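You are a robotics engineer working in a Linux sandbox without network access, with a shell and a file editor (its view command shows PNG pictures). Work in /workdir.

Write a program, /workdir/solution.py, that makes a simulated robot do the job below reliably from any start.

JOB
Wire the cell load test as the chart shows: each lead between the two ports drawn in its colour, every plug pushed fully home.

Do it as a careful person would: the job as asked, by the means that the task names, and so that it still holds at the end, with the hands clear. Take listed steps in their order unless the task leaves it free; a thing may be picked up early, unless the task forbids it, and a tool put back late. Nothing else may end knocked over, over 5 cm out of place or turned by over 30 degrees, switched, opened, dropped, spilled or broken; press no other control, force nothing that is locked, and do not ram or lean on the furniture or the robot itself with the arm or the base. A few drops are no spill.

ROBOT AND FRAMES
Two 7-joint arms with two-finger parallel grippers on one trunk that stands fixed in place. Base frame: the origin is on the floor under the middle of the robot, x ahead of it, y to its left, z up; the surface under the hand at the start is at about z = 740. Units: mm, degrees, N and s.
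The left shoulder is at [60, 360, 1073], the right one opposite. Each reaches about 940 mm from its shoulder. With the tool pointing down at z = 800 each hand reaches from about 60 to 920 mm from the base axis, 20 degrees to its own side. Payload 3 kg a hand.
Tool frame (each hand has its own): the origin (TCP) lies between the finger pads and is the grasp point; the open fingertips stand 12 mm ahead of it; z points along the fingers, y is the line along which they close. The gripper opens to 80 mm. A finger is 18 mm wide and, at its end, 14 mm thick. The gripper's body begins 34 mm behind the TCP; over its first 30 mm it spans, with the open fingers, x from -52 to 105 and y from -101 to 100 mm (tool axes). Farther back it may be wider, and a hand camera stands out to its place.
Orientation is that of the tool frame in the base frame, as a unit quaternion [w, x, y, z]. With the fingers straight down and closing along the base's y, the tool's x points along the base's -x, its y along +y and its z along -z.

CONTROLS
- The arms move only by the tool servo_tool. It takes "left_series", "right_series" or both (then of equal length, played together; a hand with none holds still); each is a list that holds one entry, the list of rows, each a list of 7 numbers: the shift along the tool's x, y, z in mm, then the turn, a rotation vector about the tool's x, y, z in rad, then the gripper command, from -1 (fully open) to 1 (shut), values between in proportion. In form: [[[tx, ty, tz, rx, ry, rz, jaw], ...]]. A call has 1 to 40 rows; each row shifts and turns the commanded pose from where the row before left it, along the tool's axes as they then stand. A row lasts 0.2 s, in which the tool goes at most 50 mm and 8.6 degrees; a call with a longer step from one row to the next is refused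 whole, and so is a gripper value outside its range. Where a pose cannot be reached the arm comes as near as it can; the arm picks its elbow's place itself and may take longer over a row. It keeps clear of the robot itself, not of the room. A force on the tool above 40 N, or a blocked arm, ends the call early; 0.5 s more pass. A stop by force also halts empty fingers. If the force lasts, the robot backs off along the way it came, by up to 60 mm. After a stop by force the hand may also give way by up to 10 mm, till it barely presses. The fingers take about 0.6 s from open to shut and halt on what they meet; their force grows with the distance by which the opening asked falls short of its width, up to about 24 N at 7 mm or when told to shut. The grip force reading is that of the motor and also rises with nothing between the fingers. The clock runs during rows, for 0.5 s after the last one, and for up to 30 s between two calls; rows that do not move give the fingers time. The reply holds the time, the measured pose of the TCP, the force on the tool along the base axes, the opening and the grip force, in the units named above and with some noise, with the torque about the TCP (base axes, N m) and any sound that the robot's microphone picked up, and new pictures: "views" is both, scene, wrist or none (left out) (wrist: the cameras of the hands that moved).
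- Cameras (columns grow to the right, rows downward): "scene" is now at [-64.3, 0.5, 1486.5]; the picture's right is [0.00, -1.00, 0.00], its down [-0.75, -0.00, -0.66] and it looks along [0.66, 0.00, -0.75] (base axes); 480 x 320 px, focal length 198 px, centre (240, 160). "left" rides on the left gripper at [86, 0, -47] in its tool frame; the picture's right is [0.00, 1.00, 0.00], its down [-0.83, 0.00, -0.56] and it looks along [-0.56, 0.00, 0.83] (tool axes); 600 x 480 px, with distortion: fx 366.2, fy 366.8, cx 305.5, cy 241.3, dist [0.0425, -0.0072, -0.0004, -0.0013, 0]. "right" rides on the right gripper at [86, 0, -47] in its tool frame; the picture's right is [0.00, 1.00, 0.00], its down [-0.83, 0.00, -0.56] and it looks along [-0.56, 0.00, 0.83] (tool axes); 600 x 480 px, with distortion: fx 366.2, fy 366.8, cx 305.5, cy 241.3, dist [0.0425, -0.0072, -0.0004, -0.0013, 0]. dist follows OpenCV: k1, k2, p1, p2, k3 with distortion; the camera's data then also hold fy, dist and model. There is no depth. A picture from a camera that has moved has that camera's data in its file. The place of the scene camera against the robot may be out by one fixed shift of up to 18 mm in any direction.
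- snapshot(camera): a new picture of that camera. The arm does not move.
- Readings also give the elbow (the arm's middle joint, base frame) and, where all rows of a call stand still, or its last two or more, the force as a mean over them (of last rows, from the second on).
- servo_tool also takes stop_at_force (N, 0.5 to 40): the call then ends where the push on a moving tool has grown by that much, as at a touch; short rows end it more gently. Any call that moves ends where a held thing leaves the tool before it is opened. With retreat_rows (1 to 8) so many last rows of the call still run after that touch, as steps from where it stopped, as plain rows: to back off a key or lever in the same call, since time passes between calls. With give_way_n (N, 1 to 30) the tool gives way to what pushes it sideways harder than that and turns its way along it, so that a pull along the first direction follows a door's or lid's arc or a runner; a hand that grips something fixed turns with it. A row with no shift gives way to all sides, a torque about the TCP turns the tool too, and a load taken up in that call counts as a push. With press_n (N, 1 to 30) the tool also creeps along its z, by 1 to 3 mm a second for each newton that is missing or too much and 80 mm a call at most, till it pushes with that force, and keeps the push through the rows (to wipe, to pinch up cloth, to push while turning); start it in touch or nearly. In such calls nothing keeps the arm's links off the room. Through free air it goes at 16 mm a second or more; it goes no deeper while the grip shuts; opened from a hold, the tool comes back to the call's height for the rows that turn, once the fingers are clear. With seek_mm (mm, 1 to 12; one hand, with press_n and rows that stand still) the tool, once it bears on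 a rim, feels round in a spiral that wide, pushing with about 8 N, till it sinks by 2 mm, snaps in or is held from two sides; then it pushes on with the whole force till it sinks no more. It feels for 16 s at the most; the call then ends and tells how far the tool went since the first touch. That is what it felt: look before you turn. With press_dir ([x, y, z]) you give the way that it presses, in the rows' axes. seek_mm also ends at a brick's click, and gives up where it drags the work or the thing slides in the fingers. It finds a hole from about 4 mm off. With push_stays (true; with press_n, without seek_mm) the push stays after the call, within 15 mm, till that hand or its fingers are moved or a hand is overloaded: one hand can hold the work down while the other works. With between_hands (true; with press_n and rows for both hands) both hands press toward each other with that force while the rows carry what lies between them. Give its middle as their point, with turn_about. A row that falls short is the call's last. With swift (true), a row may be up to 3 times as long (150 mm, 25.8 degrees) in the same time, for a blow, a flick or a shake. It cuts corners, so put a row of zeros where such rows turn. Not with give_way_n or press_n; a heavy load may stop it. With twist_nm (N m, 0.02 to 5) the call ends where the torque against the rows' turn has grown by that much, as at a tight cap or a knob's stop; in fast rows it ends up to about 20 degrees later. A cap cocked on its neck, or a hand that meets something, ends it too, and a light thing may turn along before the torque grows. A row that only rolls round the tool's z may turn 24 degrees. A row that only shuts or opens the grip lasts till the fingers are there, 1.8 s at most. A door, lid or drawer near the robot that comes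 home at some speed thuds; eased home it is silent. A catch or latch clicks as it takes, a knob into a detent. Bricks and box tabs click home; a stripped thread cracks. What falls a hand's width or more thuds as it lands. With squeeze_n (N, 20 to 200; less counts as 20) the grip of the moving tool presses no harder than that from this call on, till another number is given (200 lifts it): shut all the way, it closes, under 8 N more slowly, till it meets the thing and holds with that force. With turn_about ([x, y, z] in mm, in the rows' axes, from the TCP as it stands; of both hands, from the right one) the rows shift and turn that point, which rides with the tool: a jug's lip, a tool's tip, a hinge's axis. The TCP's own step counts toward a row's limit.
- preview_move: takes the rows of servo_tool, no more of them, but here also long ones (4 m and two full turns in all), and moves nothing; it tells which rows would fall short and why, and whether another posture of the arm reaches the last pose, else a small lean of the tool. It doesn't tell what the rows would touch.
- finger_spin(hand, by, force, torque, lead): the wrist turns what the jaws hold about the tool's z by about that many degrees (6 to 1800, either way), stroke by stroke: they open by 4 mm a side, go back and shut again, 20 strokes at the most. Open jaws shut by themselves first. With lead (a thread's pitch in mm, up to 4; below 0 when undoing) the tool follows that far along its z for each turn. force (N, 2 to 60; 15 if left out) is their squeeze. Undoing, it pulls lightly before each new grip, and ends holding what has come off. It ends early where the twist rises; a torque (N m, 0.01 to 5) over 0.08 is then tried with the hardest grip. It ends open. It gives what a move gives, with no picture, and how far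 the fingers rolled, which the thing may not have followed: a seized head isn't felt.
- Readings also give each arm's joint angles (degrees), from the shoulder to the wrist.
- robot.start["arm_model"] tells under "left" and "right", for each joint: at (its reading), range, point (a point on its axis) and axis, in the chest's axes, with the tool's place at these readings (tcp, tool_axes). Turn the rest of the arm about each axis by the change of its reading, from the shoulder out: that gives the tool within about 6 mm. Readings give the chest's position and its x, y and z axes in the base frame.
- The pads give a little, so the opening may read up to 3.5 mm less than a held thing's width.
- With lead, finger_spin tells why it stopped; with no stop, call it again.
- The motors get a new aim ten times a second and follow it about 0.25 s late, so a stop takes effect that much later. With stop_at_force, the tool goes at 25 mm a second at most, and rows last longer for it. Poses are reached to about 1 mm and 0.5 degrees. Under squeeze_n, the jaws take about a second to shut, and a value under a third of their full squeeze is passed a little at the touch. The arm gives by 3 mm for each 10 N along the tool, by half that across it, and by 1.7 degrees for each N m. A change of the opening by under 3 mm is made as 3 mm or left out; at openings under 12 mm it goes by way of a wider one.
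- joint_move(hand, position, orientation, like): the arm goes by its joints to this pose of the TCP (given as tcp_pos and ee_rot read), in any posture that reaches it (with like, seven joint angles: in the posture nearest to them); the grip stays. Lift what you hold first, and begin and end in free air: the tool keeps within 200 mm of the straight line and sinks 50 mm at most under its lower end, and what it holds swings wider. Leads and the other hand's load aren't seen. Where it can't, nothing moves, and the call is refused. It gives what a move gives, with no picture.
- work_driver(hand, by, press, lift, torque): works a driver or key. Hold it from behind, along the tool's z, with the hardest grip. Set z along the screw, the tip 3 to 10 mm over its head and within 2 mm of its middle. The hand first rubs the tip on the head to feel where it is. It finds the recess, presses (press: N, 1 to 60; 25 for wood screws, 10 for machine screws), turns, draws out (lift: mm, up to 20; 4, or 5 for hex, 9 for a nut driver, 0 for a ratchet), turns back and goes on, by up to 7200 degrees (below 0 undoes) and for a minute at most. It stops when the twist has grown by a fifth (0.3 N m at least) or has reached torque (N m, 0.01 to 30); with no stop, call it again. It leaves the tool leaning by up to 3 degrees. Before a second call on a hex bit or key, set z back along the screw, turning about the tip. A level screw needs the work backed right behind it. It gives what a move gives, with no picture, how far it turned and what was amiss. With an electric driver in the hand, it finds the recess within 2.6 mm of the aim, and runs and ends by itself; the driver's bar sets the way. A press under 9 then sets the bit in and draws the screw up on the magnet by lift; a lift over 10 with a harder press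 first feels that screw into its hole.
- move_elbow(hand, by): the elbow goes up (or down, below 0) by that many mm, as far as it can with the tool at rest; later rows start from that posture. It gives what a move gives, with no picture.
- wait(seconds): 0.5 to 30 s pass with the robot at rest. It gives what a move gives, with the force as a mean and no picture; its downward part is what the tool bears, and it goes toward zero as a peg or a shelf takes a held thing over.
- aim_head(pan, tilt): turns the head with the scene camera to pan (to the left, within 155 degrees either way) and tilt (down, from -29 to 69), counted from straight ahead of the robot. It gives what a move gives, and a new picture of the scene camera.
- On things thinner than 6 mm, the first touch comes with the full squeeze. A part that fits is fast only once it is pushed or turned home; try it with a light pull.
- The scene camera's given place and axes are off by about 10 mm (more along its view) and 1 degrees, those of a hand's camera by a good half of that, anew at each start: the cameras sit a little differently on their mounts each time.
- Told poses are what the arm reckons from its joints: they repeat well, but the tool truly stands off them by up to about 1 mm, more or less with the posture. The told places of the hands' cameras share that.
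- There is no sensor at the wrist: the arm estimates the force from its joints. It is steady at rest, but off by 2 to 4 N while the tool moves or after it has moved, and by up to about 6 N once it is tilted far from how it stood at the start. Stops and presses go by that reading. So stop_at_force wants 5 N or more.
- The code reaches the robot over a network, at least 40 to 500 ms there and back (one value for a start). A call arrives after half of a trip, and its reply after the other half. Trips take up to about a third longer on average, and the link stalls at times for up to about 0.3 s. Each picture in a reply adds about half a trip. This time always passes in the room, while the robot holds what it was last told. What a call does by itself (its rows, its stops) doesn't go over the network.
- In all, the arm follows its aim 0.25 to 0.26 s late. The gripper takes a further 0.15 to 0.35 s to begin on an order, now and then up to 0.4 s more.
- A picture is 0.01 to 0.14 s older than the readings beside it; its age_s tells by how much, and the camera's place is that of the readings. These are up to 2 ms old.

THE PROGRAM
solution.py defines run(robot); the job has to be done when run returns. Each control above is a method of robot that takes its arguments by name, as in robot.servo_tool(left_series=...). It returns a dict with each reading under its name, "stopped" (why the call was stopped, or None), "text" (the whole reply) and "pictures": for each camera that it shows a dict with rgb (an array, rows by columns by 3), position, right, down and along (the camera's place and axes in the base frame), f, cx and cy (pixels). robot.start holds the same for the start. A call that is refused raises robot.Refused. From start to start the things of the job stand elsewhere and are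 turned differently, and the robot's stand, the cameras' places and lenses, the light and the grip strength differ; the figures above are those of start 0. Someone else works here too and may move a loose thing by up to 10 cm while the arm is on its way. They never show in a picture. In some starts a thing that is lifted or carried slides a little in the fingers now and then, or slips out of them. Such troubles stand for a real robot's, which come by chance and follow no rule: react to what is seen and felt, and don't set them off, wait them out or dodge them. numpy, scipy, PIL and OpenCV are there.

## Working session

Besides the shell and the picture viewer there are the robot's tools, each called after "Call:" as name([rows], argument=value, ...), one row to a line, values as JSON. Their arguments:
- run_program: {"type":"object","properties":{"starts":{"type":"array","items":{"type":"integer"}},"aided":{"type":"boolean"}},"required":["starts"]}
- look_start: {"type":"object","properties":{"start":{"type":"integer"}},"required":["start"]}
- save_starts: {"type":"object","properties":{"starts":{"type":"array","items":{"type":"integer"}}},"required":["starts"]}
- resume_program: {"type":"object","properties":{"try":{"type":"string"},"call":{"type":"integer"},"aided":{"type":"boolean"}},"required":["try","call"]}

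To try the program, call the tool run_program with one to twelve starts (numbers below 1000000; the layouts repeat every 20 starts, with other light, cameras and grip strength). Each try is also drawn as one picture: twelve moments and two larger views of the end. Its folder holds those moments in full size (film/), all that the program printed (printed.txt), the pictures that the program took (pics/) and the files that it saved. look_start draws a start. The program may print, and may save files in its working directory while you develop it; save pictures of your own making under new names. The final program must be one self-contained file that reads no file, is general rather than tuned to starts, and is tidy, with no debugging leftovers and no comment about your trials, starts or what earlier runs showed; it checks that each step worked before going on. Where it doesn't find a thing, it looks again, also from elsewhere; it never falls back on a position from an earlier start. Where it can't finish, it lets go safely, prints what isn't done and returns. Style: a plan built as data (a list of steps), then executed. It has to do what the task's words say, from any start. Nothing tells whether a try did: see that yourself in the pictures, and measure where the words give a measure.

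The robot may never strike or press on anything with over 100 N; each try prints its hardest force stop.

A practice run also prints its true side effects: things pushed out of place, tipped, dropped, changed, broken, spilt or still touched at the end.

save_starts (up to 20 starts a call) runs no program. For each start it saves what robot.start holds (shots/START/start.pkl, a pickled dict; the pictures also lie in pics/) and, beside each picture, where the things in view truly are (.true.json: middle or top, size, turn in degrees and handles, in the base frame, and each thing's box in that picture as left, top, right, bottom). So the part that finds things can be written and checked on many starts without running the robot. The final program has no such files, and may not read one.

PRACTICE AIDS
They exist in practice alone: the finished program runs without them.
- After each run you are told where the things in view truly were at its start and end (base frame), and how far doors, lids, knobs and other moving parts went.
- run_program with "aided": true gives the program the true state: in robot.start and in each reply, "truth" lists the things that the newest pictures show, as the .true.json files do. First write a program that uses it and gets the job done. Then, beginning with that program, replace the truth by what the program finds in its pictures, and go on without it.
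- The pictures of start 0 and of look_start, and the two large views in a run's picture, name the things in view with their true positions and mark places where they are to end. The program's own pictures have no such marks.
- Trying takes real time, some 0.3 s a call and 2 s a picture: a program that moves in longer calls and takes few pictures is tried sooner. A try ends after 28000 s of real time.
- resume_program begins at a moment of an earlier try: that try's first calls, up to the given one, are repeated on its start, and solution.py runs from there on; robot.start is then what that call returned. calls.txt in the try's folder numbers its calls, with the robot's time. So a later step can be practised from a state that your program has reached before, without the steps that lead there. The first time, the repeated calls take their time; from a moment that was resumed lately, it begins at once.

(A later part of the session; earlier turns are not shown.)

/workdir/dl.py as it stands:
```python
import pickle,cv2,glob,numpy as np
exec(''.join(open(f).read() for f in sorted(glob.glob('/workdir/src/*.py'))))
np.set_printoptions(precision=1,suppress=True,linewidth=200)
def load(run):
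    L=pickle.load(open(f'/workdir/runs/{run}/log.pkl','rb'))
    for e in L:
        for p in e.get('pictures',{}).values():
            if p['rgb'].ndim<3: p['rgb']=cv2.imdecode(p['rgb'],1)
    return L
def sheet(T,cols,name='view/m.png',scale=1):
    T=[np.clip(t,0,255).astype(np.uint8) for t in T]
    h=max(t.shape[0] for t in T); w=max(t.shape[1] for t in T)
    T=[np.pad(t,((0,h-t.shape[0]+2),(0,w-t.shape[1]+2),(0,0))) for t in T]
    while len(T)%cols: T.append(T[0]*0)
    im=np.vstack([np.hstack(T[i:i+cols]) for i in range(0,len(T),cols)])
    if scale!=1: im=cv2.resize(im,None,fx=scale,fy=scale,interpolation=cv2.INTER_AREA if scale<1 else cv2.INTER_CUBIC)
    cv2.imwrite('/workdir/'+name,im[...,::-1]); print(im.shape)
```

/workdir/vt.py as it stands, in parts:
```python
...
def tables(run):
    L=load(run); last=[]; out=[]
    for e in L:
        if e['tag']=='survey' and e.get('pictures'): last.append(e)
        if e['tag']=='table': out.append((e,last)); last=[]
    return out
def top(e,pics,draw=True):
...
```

```bash
cd /workdir; for s in 129 149; do echo == $s; grep "^\[\|TROUBLE\|MISSING" runs/038_start$s/trace.txt | sed 's/ t=[0-9]*//; s/TROUBLE//' | cut -c1-60 | head -48 | tr '\n' ';' ; echo; done; python3 - <<'E'
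from vt import *
T=tables('038_start129'); U=tables('038_start149')
sheet([top(*t) for t in T[2:11]+U[3:9]],3,scale=.66)
E
```

```text
== 129
[0] locate_bench;[3] calibrate right;[21] calibrate left;[38] study_chart;[43] wire;[47] plug_in yellow(51,7,-3) 0;[65] plug_in yellow(45,-23,-63) 2;   MISSING ['red'];[91] plug_in black(132,-113,-6) 9;   MISSING ['red'];[116] plug_in black(113,-65,52) 5;   MISSING ['red'];[141] draw green(115,183,-3);    the green lead was held back;   MISSING ['red'];[163] draw green(171,187,17);   MISSING ['red', 'green'];[184] tow green(241,181,6);    the green plug is not where it was seen;   MISSING ['red'];[201] plug_in green(243,180,6) 8;    the green plug is not where it was seen;[210] plug_in green(246,181,7) 8;    the green plug is not where it was seen;   MISSING ['red'];[227] plug_in green(242,231,10) 8;    the hand does not get there;   MISSING ['red'];[245] plug_in green(243,231,11) 8;    the hand does not get there;   MISSING ['red'];[263] shift green(243,231,10) 8;    the hand does not get there;   MISSING ['red'];[281] draw green(243,231,11);    the hand does not get there;   MISSING ['red'];[299] draw green(244,230,10);    the hand does not get there;   MISSING ['red'];[317] draw green(242,231,10);    the hand does not get there;   MISSING ['red'];[335] draw green(243,231,10);   MISSING ['red'];[356] plug_in green(242,182,6) 8;    the green plug is not where it was seen;[365] plug_in green(242,182,6) 8;
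== 149
[0] locate_bench;[3] calibrate right;[21] calibrate left;[38] study_chart;[43] wire;[47] plug_in yellow(51,6,-3) 0;[65] plug_in yellow(43,-28,-65) 2;[90] plug_in black(133,-111,-6) 9;[115] plug_in black(113,-63,52) 5;[132] draw red(128,132,-18);[153] plug_in red(245,104,-13) 6;    the red lead was held back;   MISSING ['green'];[178] draw red(245,104,-13);   MISSING ['green'];[199] plug_in red(268,106,-14) 6;    the red lead was held back;   MISSING ['green'];[224] draw red(268,106,-13);   MISSING ['green'];[245] plug_in red(297,109,-17) 6;    the red lead was held back;   MISSING ['green'];[270] shift red(297,108,-18) 6;    the red lead was held back;   MISSING ['green'];[295] plug_in red(220,157,-15) 4;    the red lead was held back;[312] plug_in blue(159,-193,-6) 3;    the blue lead was held back;[329] shift blue(158,-192,-18) 3;[343] draw red(298,96,-34);   MISSING ['green'];[364] plug_in blue(157,-229,-37) 1;    the blue plug is not where it was seen;[381] plug_in blue(157,-229,-37) 1;    the hand does not get there;   MISSING ['green'];[399] plug_in blue(143,-7,33) 3;    the hand does not get there;   MISSING ['green'];[417] plug_in blue(143,-7,33) 3;    the hand does not get there;   MISSING ['red', 'green'];[435] draw blue(157,-229,-37);[448] plug_in blue(179,-211,-38) 1;    the blue plug is not where it was seen;[457] plug_in blue(179,-211,-38) 1;
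(1244, 1430, 3)
```

View /workdir/view/m.png

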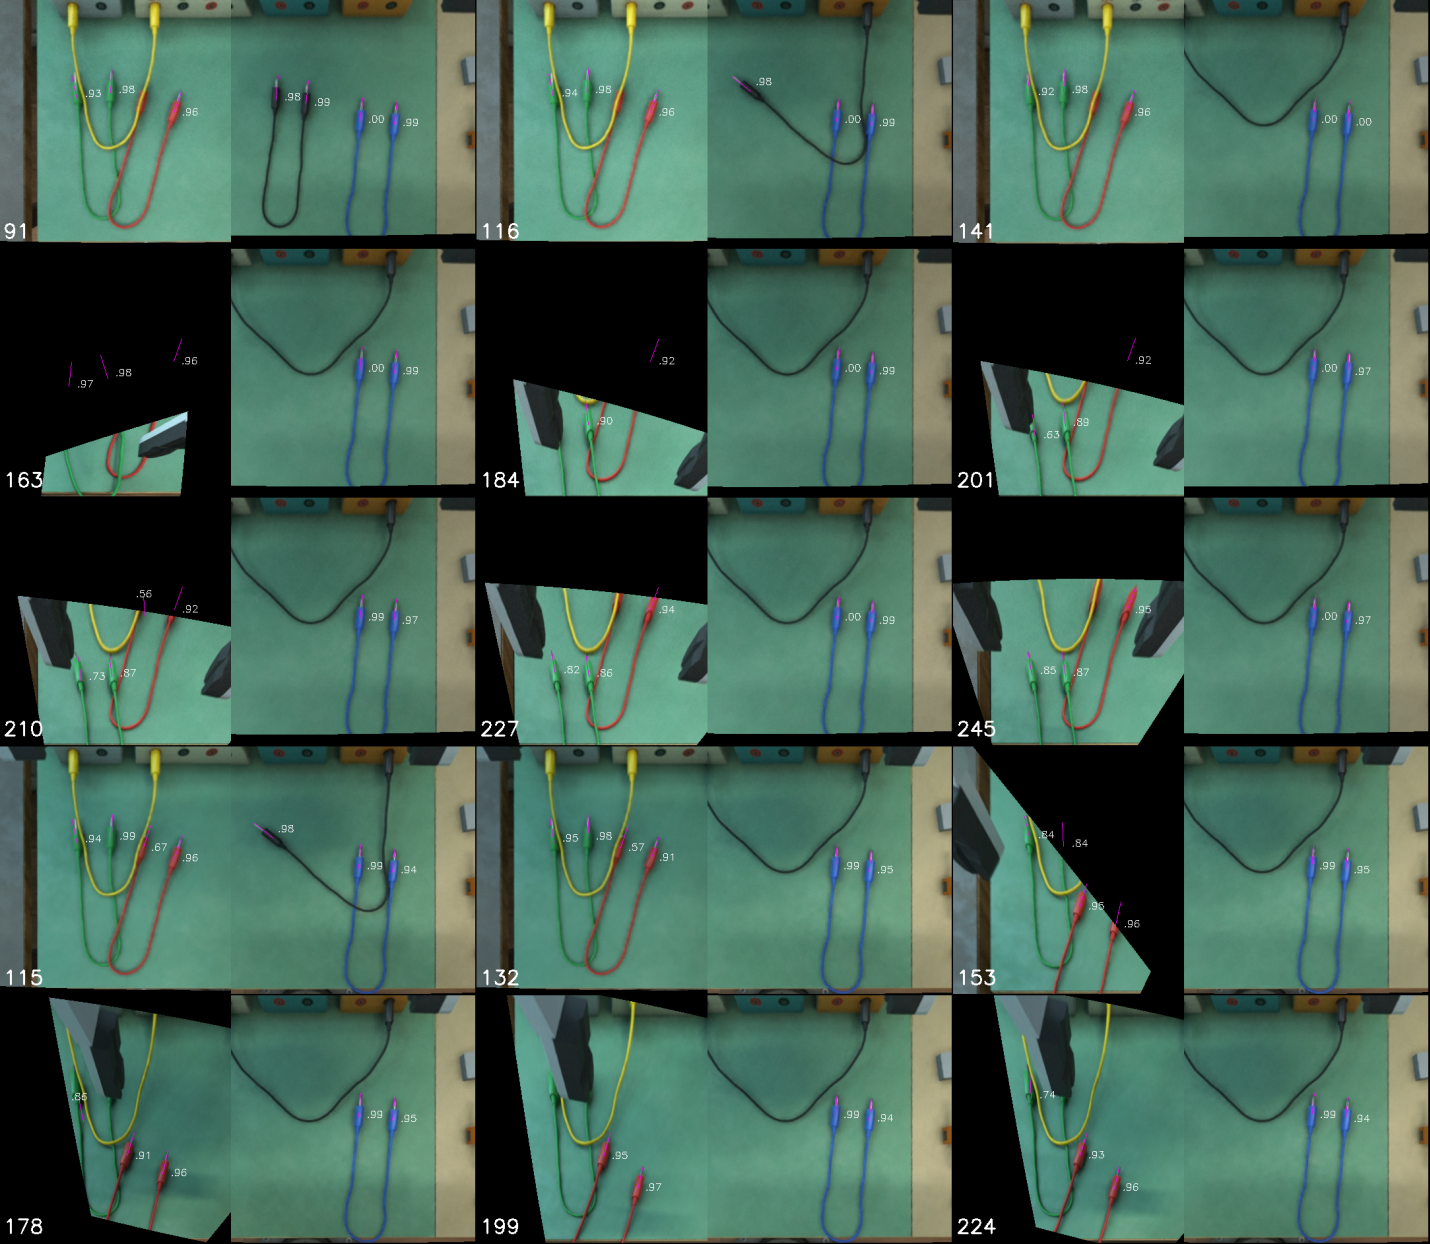

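```bash
cd /workdir && ls && wc -l src/*.py && cat t29.py && python3 t29.py 038_start149:125:160
```

```text
P0.pkl
a.txt
b.txt
cal0.pkl
camx.py
cross.pkl
dev_tail.py
dl.py
e30.py
e31.py
e32.py
e33.py
ed.py
exp_tail.py
final.py
inhand.pkl
lib0.py
lib1.py
mk.sh
mont.py
pics
res.py
res_tail.py
runs
seated.pkl
shots
solution.py
src
src_v2
src_v3
src_v4
src_v5
src_v6
src_v7
src_v8
start0
t1.py
t10.py
t11.py
t12.py
t13.py
t14.py
t2.py
t20.py
t21.py
t22.py
t23.py
t24.py
t25.py
t26.py
t27.py
t28.py
t29.py
t3.py
t30.py
t31.py
t32.py
t33.py
t34.py
t35.py
t36.py
t37.py
t38.py
t39.py
t4.py
t40.py
t41.py
t42.py
t43.py
t44.py
t45.py
t46.py
t47.py
t48.py
t49.py
t5.py
t6.py
t7.py
t8.py
t9.py
tr.sh
tt.sh
view
vp.py
vt.py
x1.py
x2.py
x3.py
x4.py
x5.py
x6.py
  190 src/a_base.py
  112 src/b_bench.py
  191 src/c_see.py
  338 src/d_table.py
  213 src/d_z_plan.py
  106 src/e_rig.py
  453 src/f_job.py
 1603 total
import pickle,sys,numpy as np
np.set_printoptions(precision=1,suppress=True,linewidth=200)
for a in sys.argv[1:]:
    run,n0,n1=a.split(':'); L=pickle.load(open(f'runs/{run}/log.pkl','rb')); tb=[e for e in L if e['tag']=='table'][0]; L=[e for e in L if e['tag']!='table']
    print(a)
    for i,e in enumerate(L):
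        if int(n0)<=e['n']<=int(n1) and e['ctl']=='servo_tool':
            p=[x for x in L[:i] if x['ctl']=='servo_tool'][-1]
            h=min(('left','right'),key=lambda h:e[h+'_tcp_pos'][2]); m=tb['rows'][h][0]; t=np.array(e[h+'_tcp_pos'])
            print(e['n'],e['tag'][:8],h[0],np.array([m[0]-t[0],t[1]-m[1],t[2]-740]),np.array(e[h+'_contact_force']).round(),e[h+'_grip_width'],e[h+'_grip_force'],(e['stopped'] or '').split('): ')[-1][:25],e.get('heard') or '')
038_start149:125:160
125 press r [21.  -2.4 35.5] [-2.  3. -5.] 10.9 22.7  
126 press r [13.8 -2.4 35.5] [-29.  -6.   5.] 10.9 22.9  snap
127 let_go r [ 9.9 -3.8 39. ] [-0.  1.  1.] 21.1 0.0  
128 let_go r [  9.5  -5.1 169.3] [ 0. -0.  1.] 21.1 0.1  
129 survey r [ 163.5 -135.6  275.1] [-0.  1. -0.] 79.9 0.1  
130 survey r [ 163.3 -136.   274.9] [-1.  0.  0.] 79.9 0.1  
133 do l [162.4 135.8 275.9] [1. 0. 1.] 79.9 0.1  
134 do l [315.6 169.3  80.1] [-1.  1. -0.] 13.9 0.2  
136 reach_do l [317.6 171.5  42.9] [-1.  1. -0.] 13.9 0.1  
137 reach_do l [318.6 170.7  12.7] [-0.  0.  0.] 13.9 0.1  
138 do l [318.6 170.8  12.8] [-1.  0.  1.] 2.7 22.7  
139 do l [405.8 187.7  32.4] [ 1.  1. -2.] 2.7 22.6  
140 let_go l [405.9 187.9  32.5] [ 1.  1. -1.] 20.7 0.0  
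141 let_go l [405.8 188.2 165.7] [ 0.  1. -0.] 20.7 0.1  
142 survey l [404.  187.6 165.8] [-0.  1.  0.] 79.6 0.1  
143 survey l [403.9 187.7 165.7] [0. 1. 0.] 79.6 0.0  
146 survey l [401.  187.9 165.9] [-0.  1. -1.] 79.6 0.0  
147 survey l [401.  187.7 165.9] [-0.  1. -0.] 79.6 0.1  
150 survey l [390.2 186.  165.1] [-1.  0. -1.] 79.6 0.0  
151 survey l [390.6 186.1 165. ] [-1.  0. -0.] 79.6 0.0  
154 pick_up l [390.7 185.6 165.1] [-1.  0. -1.] 79.6 0.0  
155 pick_up l [248.2 105.2  79.2] [0. 0. 1.] 16.7 0.1  
157 reach_do l [247.3 105.2  46.2] [-0.  1. -1.] 16.7 0.0  
158 reach_do l [247.2 105.1  15.3] [-1.  1. -1.] 16.7 0.0  
159 pick_up l [247.1 105.2  15.4] [-1.  1. -1.] 10.9 23.1  
160 carry l [246.3 103.7  80.6] [-1.  0. -1.] 10.9 22.8  
```

```bash
cd /workdir && cat src/a_base.py src/e_rig.py
```

```text
"""Wire the cell load test: every lead between the two sockets that the chart draws in its colour.

Units are mm, degrees and N; places are in the robot's base frame unless said otherwise.
"""
from collections import Counter
from dataclasses import dataclass, replace
from functools import cache
from itertools import combinations, permutations, product

import cv2
import numpy as np
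from scipy.optimize import least_squares
from scipy.spatial.transform import Rotation

HANDS = ("left", "right")
COLOURS = ("red", "yellow", "green", "blue", "black")
SIDE = {"left": 1.0, "right": -1.0}
OTHER = {"left": "right", "right": "left"}
UP = np.array([0.0, 0.0, 1.0])

# The bench: sockets counted from the left, red and black by turns.
TABLE_Z = 740.0
SOCKET_Z = TABLE_Z + 26.0
SOCKET_OFFSETS = np.array([0, 40, 116, 156, 196, 236, 312, 352, 428, 468]) - 234.0
SOCKET_NAMES = ("VOLTS +", "VOLTS -", "CELL S+", "CELL S-", "CELL OUT+", "CELL OUT-",
                "AMPS +", "AMPS -", "LOAD +", "LOAD -")
SOCKET_RADIUS = 7.8
# What stands behind the panels: from how far back, how high, its middle (to the left) and half its width.
INSTRUMENT_TOPS = ((-1.5, 52.0, 0.0, 275.0), (38.0, 58.0, 0.0, 275.0), (53.0, 80.0, 0.0, 275.0),
                   (16.0, 59.5, 214.0, 45.0), (16.0, 59.5, -98.0, 45.0))
MAT_LEFT, MAT_RIGHT, MAT_FRONT = 293.0, -308.0, 340.0

# A plug, along its axis from the middle of its body; the pin points forward.
BODY_HALF = 16.0
PIN_END = 33.0
SLEEVE_END = -27.0
SEATED_OUT = 15.5
BODY_RADIUS = 6.0
CORD_LENGTH = 350.0
LYING_Z = TABLE_Z + BODY_RADIUS

# The robot.
SHOULDER = {"left": np.array([60.0, 360.0, 1073.0]), "right": np.array([60.0, -360.0, 1073.0])}
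YAW_RANGE = {"left": (-172.0, 95.0), "right": (-110.0, 172.0)}
LONGEST_STRETCH = 700.0
GIVE = 0.25             # mm that the arm yields for each newton
FINGERS_DOWN = np.diag([-1.0, 1.0, -1.0])


class Trouble(Exception):
    """A step could not be done."""


# ---------------------------------------------------------------- geometry

def heading(yaw):
    yaw = np.radians(yaw)
    return np.stack([np.cos(yaw), np.sin(yaw), np.zeros_like(yaw)], -1)


def bearing(vector):
    return np.degrees(np.arctan2(vector[..., 1], vector[..., 0]))


def length(vector):
    return np.linalg.norm(vector, axis=-1)


def wrap(angle):
    return (angle + 180.0) % 360.0 - 180.0


def ramp(value, start, end):
    """0 at start and before, 1 at end and beyond."""
    return np.clip((value - start) / (end - start), 0.0, 1.0)


def unit(vector):
    return vector / np.linalg.norm(vector, axis=-1, keepdims=True)


def at_height(points, z):
    return np.asarray(points, float) * [1.0, 1.0, 0.0] + z * UP


def attitude(yaw=0.0, tilt=0.0, roll=0.0):
    """Tool axes with the fingers down and the camera facing yaw; tilt swings the fingers forward."""
    return Rotation.from_euler("ZYX", [yaw, -tilt, roll], degrees=True).as_matrix() @ FINGERS_DOWN


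def stretch(hand, position, axes):
    """Distance from shoulder to wrist with the tool at this pose; the straight arm spans 719."""
    flange = np.asarray(position) - 207.0 * axes[:, 2] - SHOULDER[hand]
    along = flange @ axes[:, 2]
    across = length(flange - along[..., None] * axes[:, 2])
    return np.hypot(along, across - 88.0)


def look_up(image, pixels):
    """The image's values at an array of (column, row) places."""
    flat = np.asarray(pixels, np.float32).reshape(-1, 2)
    grid = np.resize(flat, (len(flat) // 256 + 1, 256, 2))
    values = cv2.remap(image, grid, None, cv2.INTER_LINEAR, borderMode=cv2.BORDER_REPLICATE)
    return values.reshape((-1,) + image.shape[2:])[:len(flat)].reshape(np.shape(pixels)[:-1] + image.shape[2:])


class View:
    """A picture with its camera, corrected by the measured error of the camera's mount."""

    def __init__(self, picture, mount=np.zeros(6)):
        self.picture = picture
        self.rgb = np.ascontiguousarray(picture["rgb"])
        u, _, vt = np.linalg.svd(np.array([picture[k] for k in ("right", "down", "along")]).T)
        told = u @ vt
        self.position = np.array(picture["position"], float) + told @ mount[:3]
        self.axes = told @ Rotation.from_rotvec(mount[3:], degrees=True).as_matrix()
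        self.matrix = np.array([[picture["f"], 0.0, picture["cx"]],
                                [0.0, picture.get("fy", picture["f"]), picture["cy"]],
                                [0.0, 0.0, 1.0]])
        self.distortion = np.array(picture.get("dist", np.zeros(5)), float)
        self.hidden = np.zeros(self.rgb.shape[:2], np.uint8)

    def hide(self, corners):
        """Marks the part of the picture that a body with these corners covers."""
        cv2.fillConvexPoly(self.hidden, cv2.convexHull(np.rint(self.project(corners)).astype(np.int32)), 1)

    def project(self, points):
        """Pixels of points; those behind or far beside the camera land far outside the picture."""
        local = (np.asarray(points, float) - self.position) @ self.axes
        depth = np.maximum(local[..., 2], 1e-3)
        x, y = (np.clip(local[..., i] / depth, -1.6, 1.6) for i in (0, 1))
        k1, k2, p1, p2, k3 = self.distortion
        r2 = x * x + y * y
        gain = 1 + r2 * (k1 + r2 * (k2 + r2 * k3))
        bent = np.stack([x * gain + 2 * p1 * x * y + p2 * (r2 + 2 * x * x),
                         y * gain + 2 * p2 * x * y + p1 * (r2 + 2 * y * y)], -1)
        return bent * self.matrix.diagonal()[:2] + self.matrix[:2, 2]

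    def shows(self, points, margin=1.0):
        pixels = self.project(points)
        size = np.array(self.rgb.shape[1::-1]) - 1
        return np.all((pixels >= margin) & (pixels <= size - margin), axis=-1)

    def meets(self, point, z):
        """Where the line of sight to a point is at this height."""
        ray = point - self.position
        return self.position + ray * (z - self.position[2]) / ray[2]

    def in_sight(self, points):
        return self.shows(points) & (self.sample(points, self.hidden) == 0)

    def sample(self, points, image=None):
        """The picture (or an image of its size) at the pixels of an array of points."""
        image = self.rgb.astype(np.float32) if image is None else image
        return look_up(image, self.project(points))


@dataclass
class Bench:
    """The row of sockets: its middle, and the direction in which plugs go in."""
    middle: np.ndarray
    yaw: float

    @property
    def inward(self):
        return heading(self.yaw)

    @property
    def leftward(self):
        return heading(self.yaw + 90.0)

    @property
    def sockets(self):
        return self.middle - SOCKET_OFFSETS[:, None] * self.leftward

    def place(self, out, left, z):
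        """The point that far out from the panels and that far left of the row's middle."""
        out, left, z = (np.asarray(v, float)[..., None] for v in (out, left, z))
        return at_height(self.middle, 0.0) - out * self.inward + left * self.leftward + z * UP

    def out(self, points):
        return (self.middle - np.asarray(points)) @ self.inward

    def left(self, points):
        return (np.asarray(points) - self.middle) @ self.leftward

    def off_mat(self, points):
        """How far points lie outside the mat."""
        out, left = self.out(points), self.left(points)
        return np.maximum.reduce([0.0 * out, -out, out - MAT_FRONT, left - MAT_LEFT, MAT_RIGHT - left])


# ---------------------------------------------------------------- moving the robot

class Rig:
    """The robot, driven by poses in the base frame."""

    def __init__(self, robot):
        self.robot = robot
        self.reply = robot.start
        self.jaw = {hand: -1.0 for hand in HANDS}
        self.mount = {hand: np.zeros(6) for hand in HANDS}
        self.heard = ""
        self.strain = {}        # how far a press has left a hand's commanded pose ahead of the hand

    def call(self, control, **arguments):
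        self.reply = getattr(self.robot, control)(**arguments)
        self.heard += str(self.reply.get("heard") or "")
        return self.reply

    def pose(self, hand):
        w, x, y, z = self.reply[f"{hand}_ee_rot"]
        return np.array(self.reply[f"{hand}_tcp_pos"], float), Rotation.from_quat([x, y, z, w]).as_matrix()

    def opening(self, hand):
        return self.reply[f"{hand}_grip_width"]

    def force(self, hand):
        return np.array(self.reply[f"{hand}_contact_force"], float)

    def miss(self, hand, position):
        return float(np.linalg.norm(self.pose(hand)[0] - position))

    def turn_miss(self, hand, axes):
        return float(np.degrees(Rotation.from_matrix(self.pose(hand)[1].T @ axes).magnitude()))

    def yaw(self, hand):
        return float(bearing(-self.pose(hand)[1][:, 0]))

    def set_opening(self, hand, width):
        """The opening that the next rows ask for; 0 is a full squeeze."""
        self.jaw[hand] = float(np.clip(1.0 - width / 40.0, -1.0, 1.0))

    def still(self, hand, count):
        return [[0.0] * 6 + [self.jaw[hand]]] * count

    def rows(self, hand, poses, step):
        position, axes = self.pose(hand)
        position += self.strain.pop(hand, 0.0)
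        rows = []
        for goal, goal_axes in poses:
            turn = Rotation.from_matrix(axes.T @ goal_axes).as_rotvec()
            count = int(np.ceil(max(1.0, np.linalg.norm(goal - position) / step,
                                    np.degrees(np.linalg.norm(turn)) / min(8.0, 2.0 + step / 4))))
            for _ in range(count):
                shift = axes.T @ (goal - position) / count
                rows.append([*map(float, shift), *map(float, turn / count), self.jaw[hand]])
                axes = axes @ Rotation.from_rotvec(turn / count).as_matrix()
            position = goal
        return rows

    def play(self, series, **options):
        """Plays rows for one or both hands; False if the robot stopped on the way."""
        count = max(len(rows) for rows in series.values())
        padded = {hand: rows + self.still(hand, count - len(rows)) for hand, rows in series.items()}
        for first in range(0, count, 40):
            part = {f"{hand}_series": [rows[first:first + 40]] for hand, rows in padded.items()}
            if self.call("servo_tool", **part, **options)["stopped"]:
                return False
        return True

    def move(self, hand, *poses, step=45.0, rest=0, **options):
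        return self.play({hand: self.rows(hand, poses, step) + self.still(hand, rest)}, **options)

    def move_both(self, poses):
        self.play({hand: self.rows(hand, [pose], 45.0) + self.still(hand, 1) for hand, pose in poses.items()})

    def press(self, hand, direction, force, rows, **options):
        along = self.pose(hand)[1].T @ direction
        self.play({hand: self.still(hand, rows)}, press_n=force, press_dir=along.tolist(), **options)
        self.strain[hand] = -GIVE * (self.force(hand) @ direction) * direction

    def grip(self, hand, width):
        """Sets the opening and then takes any strain off the arm; gives the opening that is reached."""
        self.set_opening(hand, width)
        self.play({hand: self.still(hand, 4) + self.rows(hand, [self.pose(hand)], 45.0)})
        return self.opening(hand)

    def look(self, hand):
        reply = self.robot.snapshot(camera=hand)
        view = View(reply["pictures"][hand], self.mount[hand])
        position, axes = self.pose(hand)
        half = self.opening(hand) / 2
        for side in (-1.0, 1.0):
            corners = [(x, side * (half + y), z) for z, thick in ((14.0, 17.0), (-34.0, 32.0))
                       for x in (-13.0, 13.0) for y in (-1.5, thick)]
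            view.hide(position + np.array(corners) @ axes.T)
        return view


def camera_pose(target, distance, yaw, tilt):
    """The tool pose that puts a point in the middle of the hand's picture at this distance."""
    axes = attitude(yaw, tilt)
    camera = np.array([86.0, 0.0, -47.0])
    along = np.array([-0.56, 0.0, 0.83])
    return target - axes @ (camera + distance * along), axes
```

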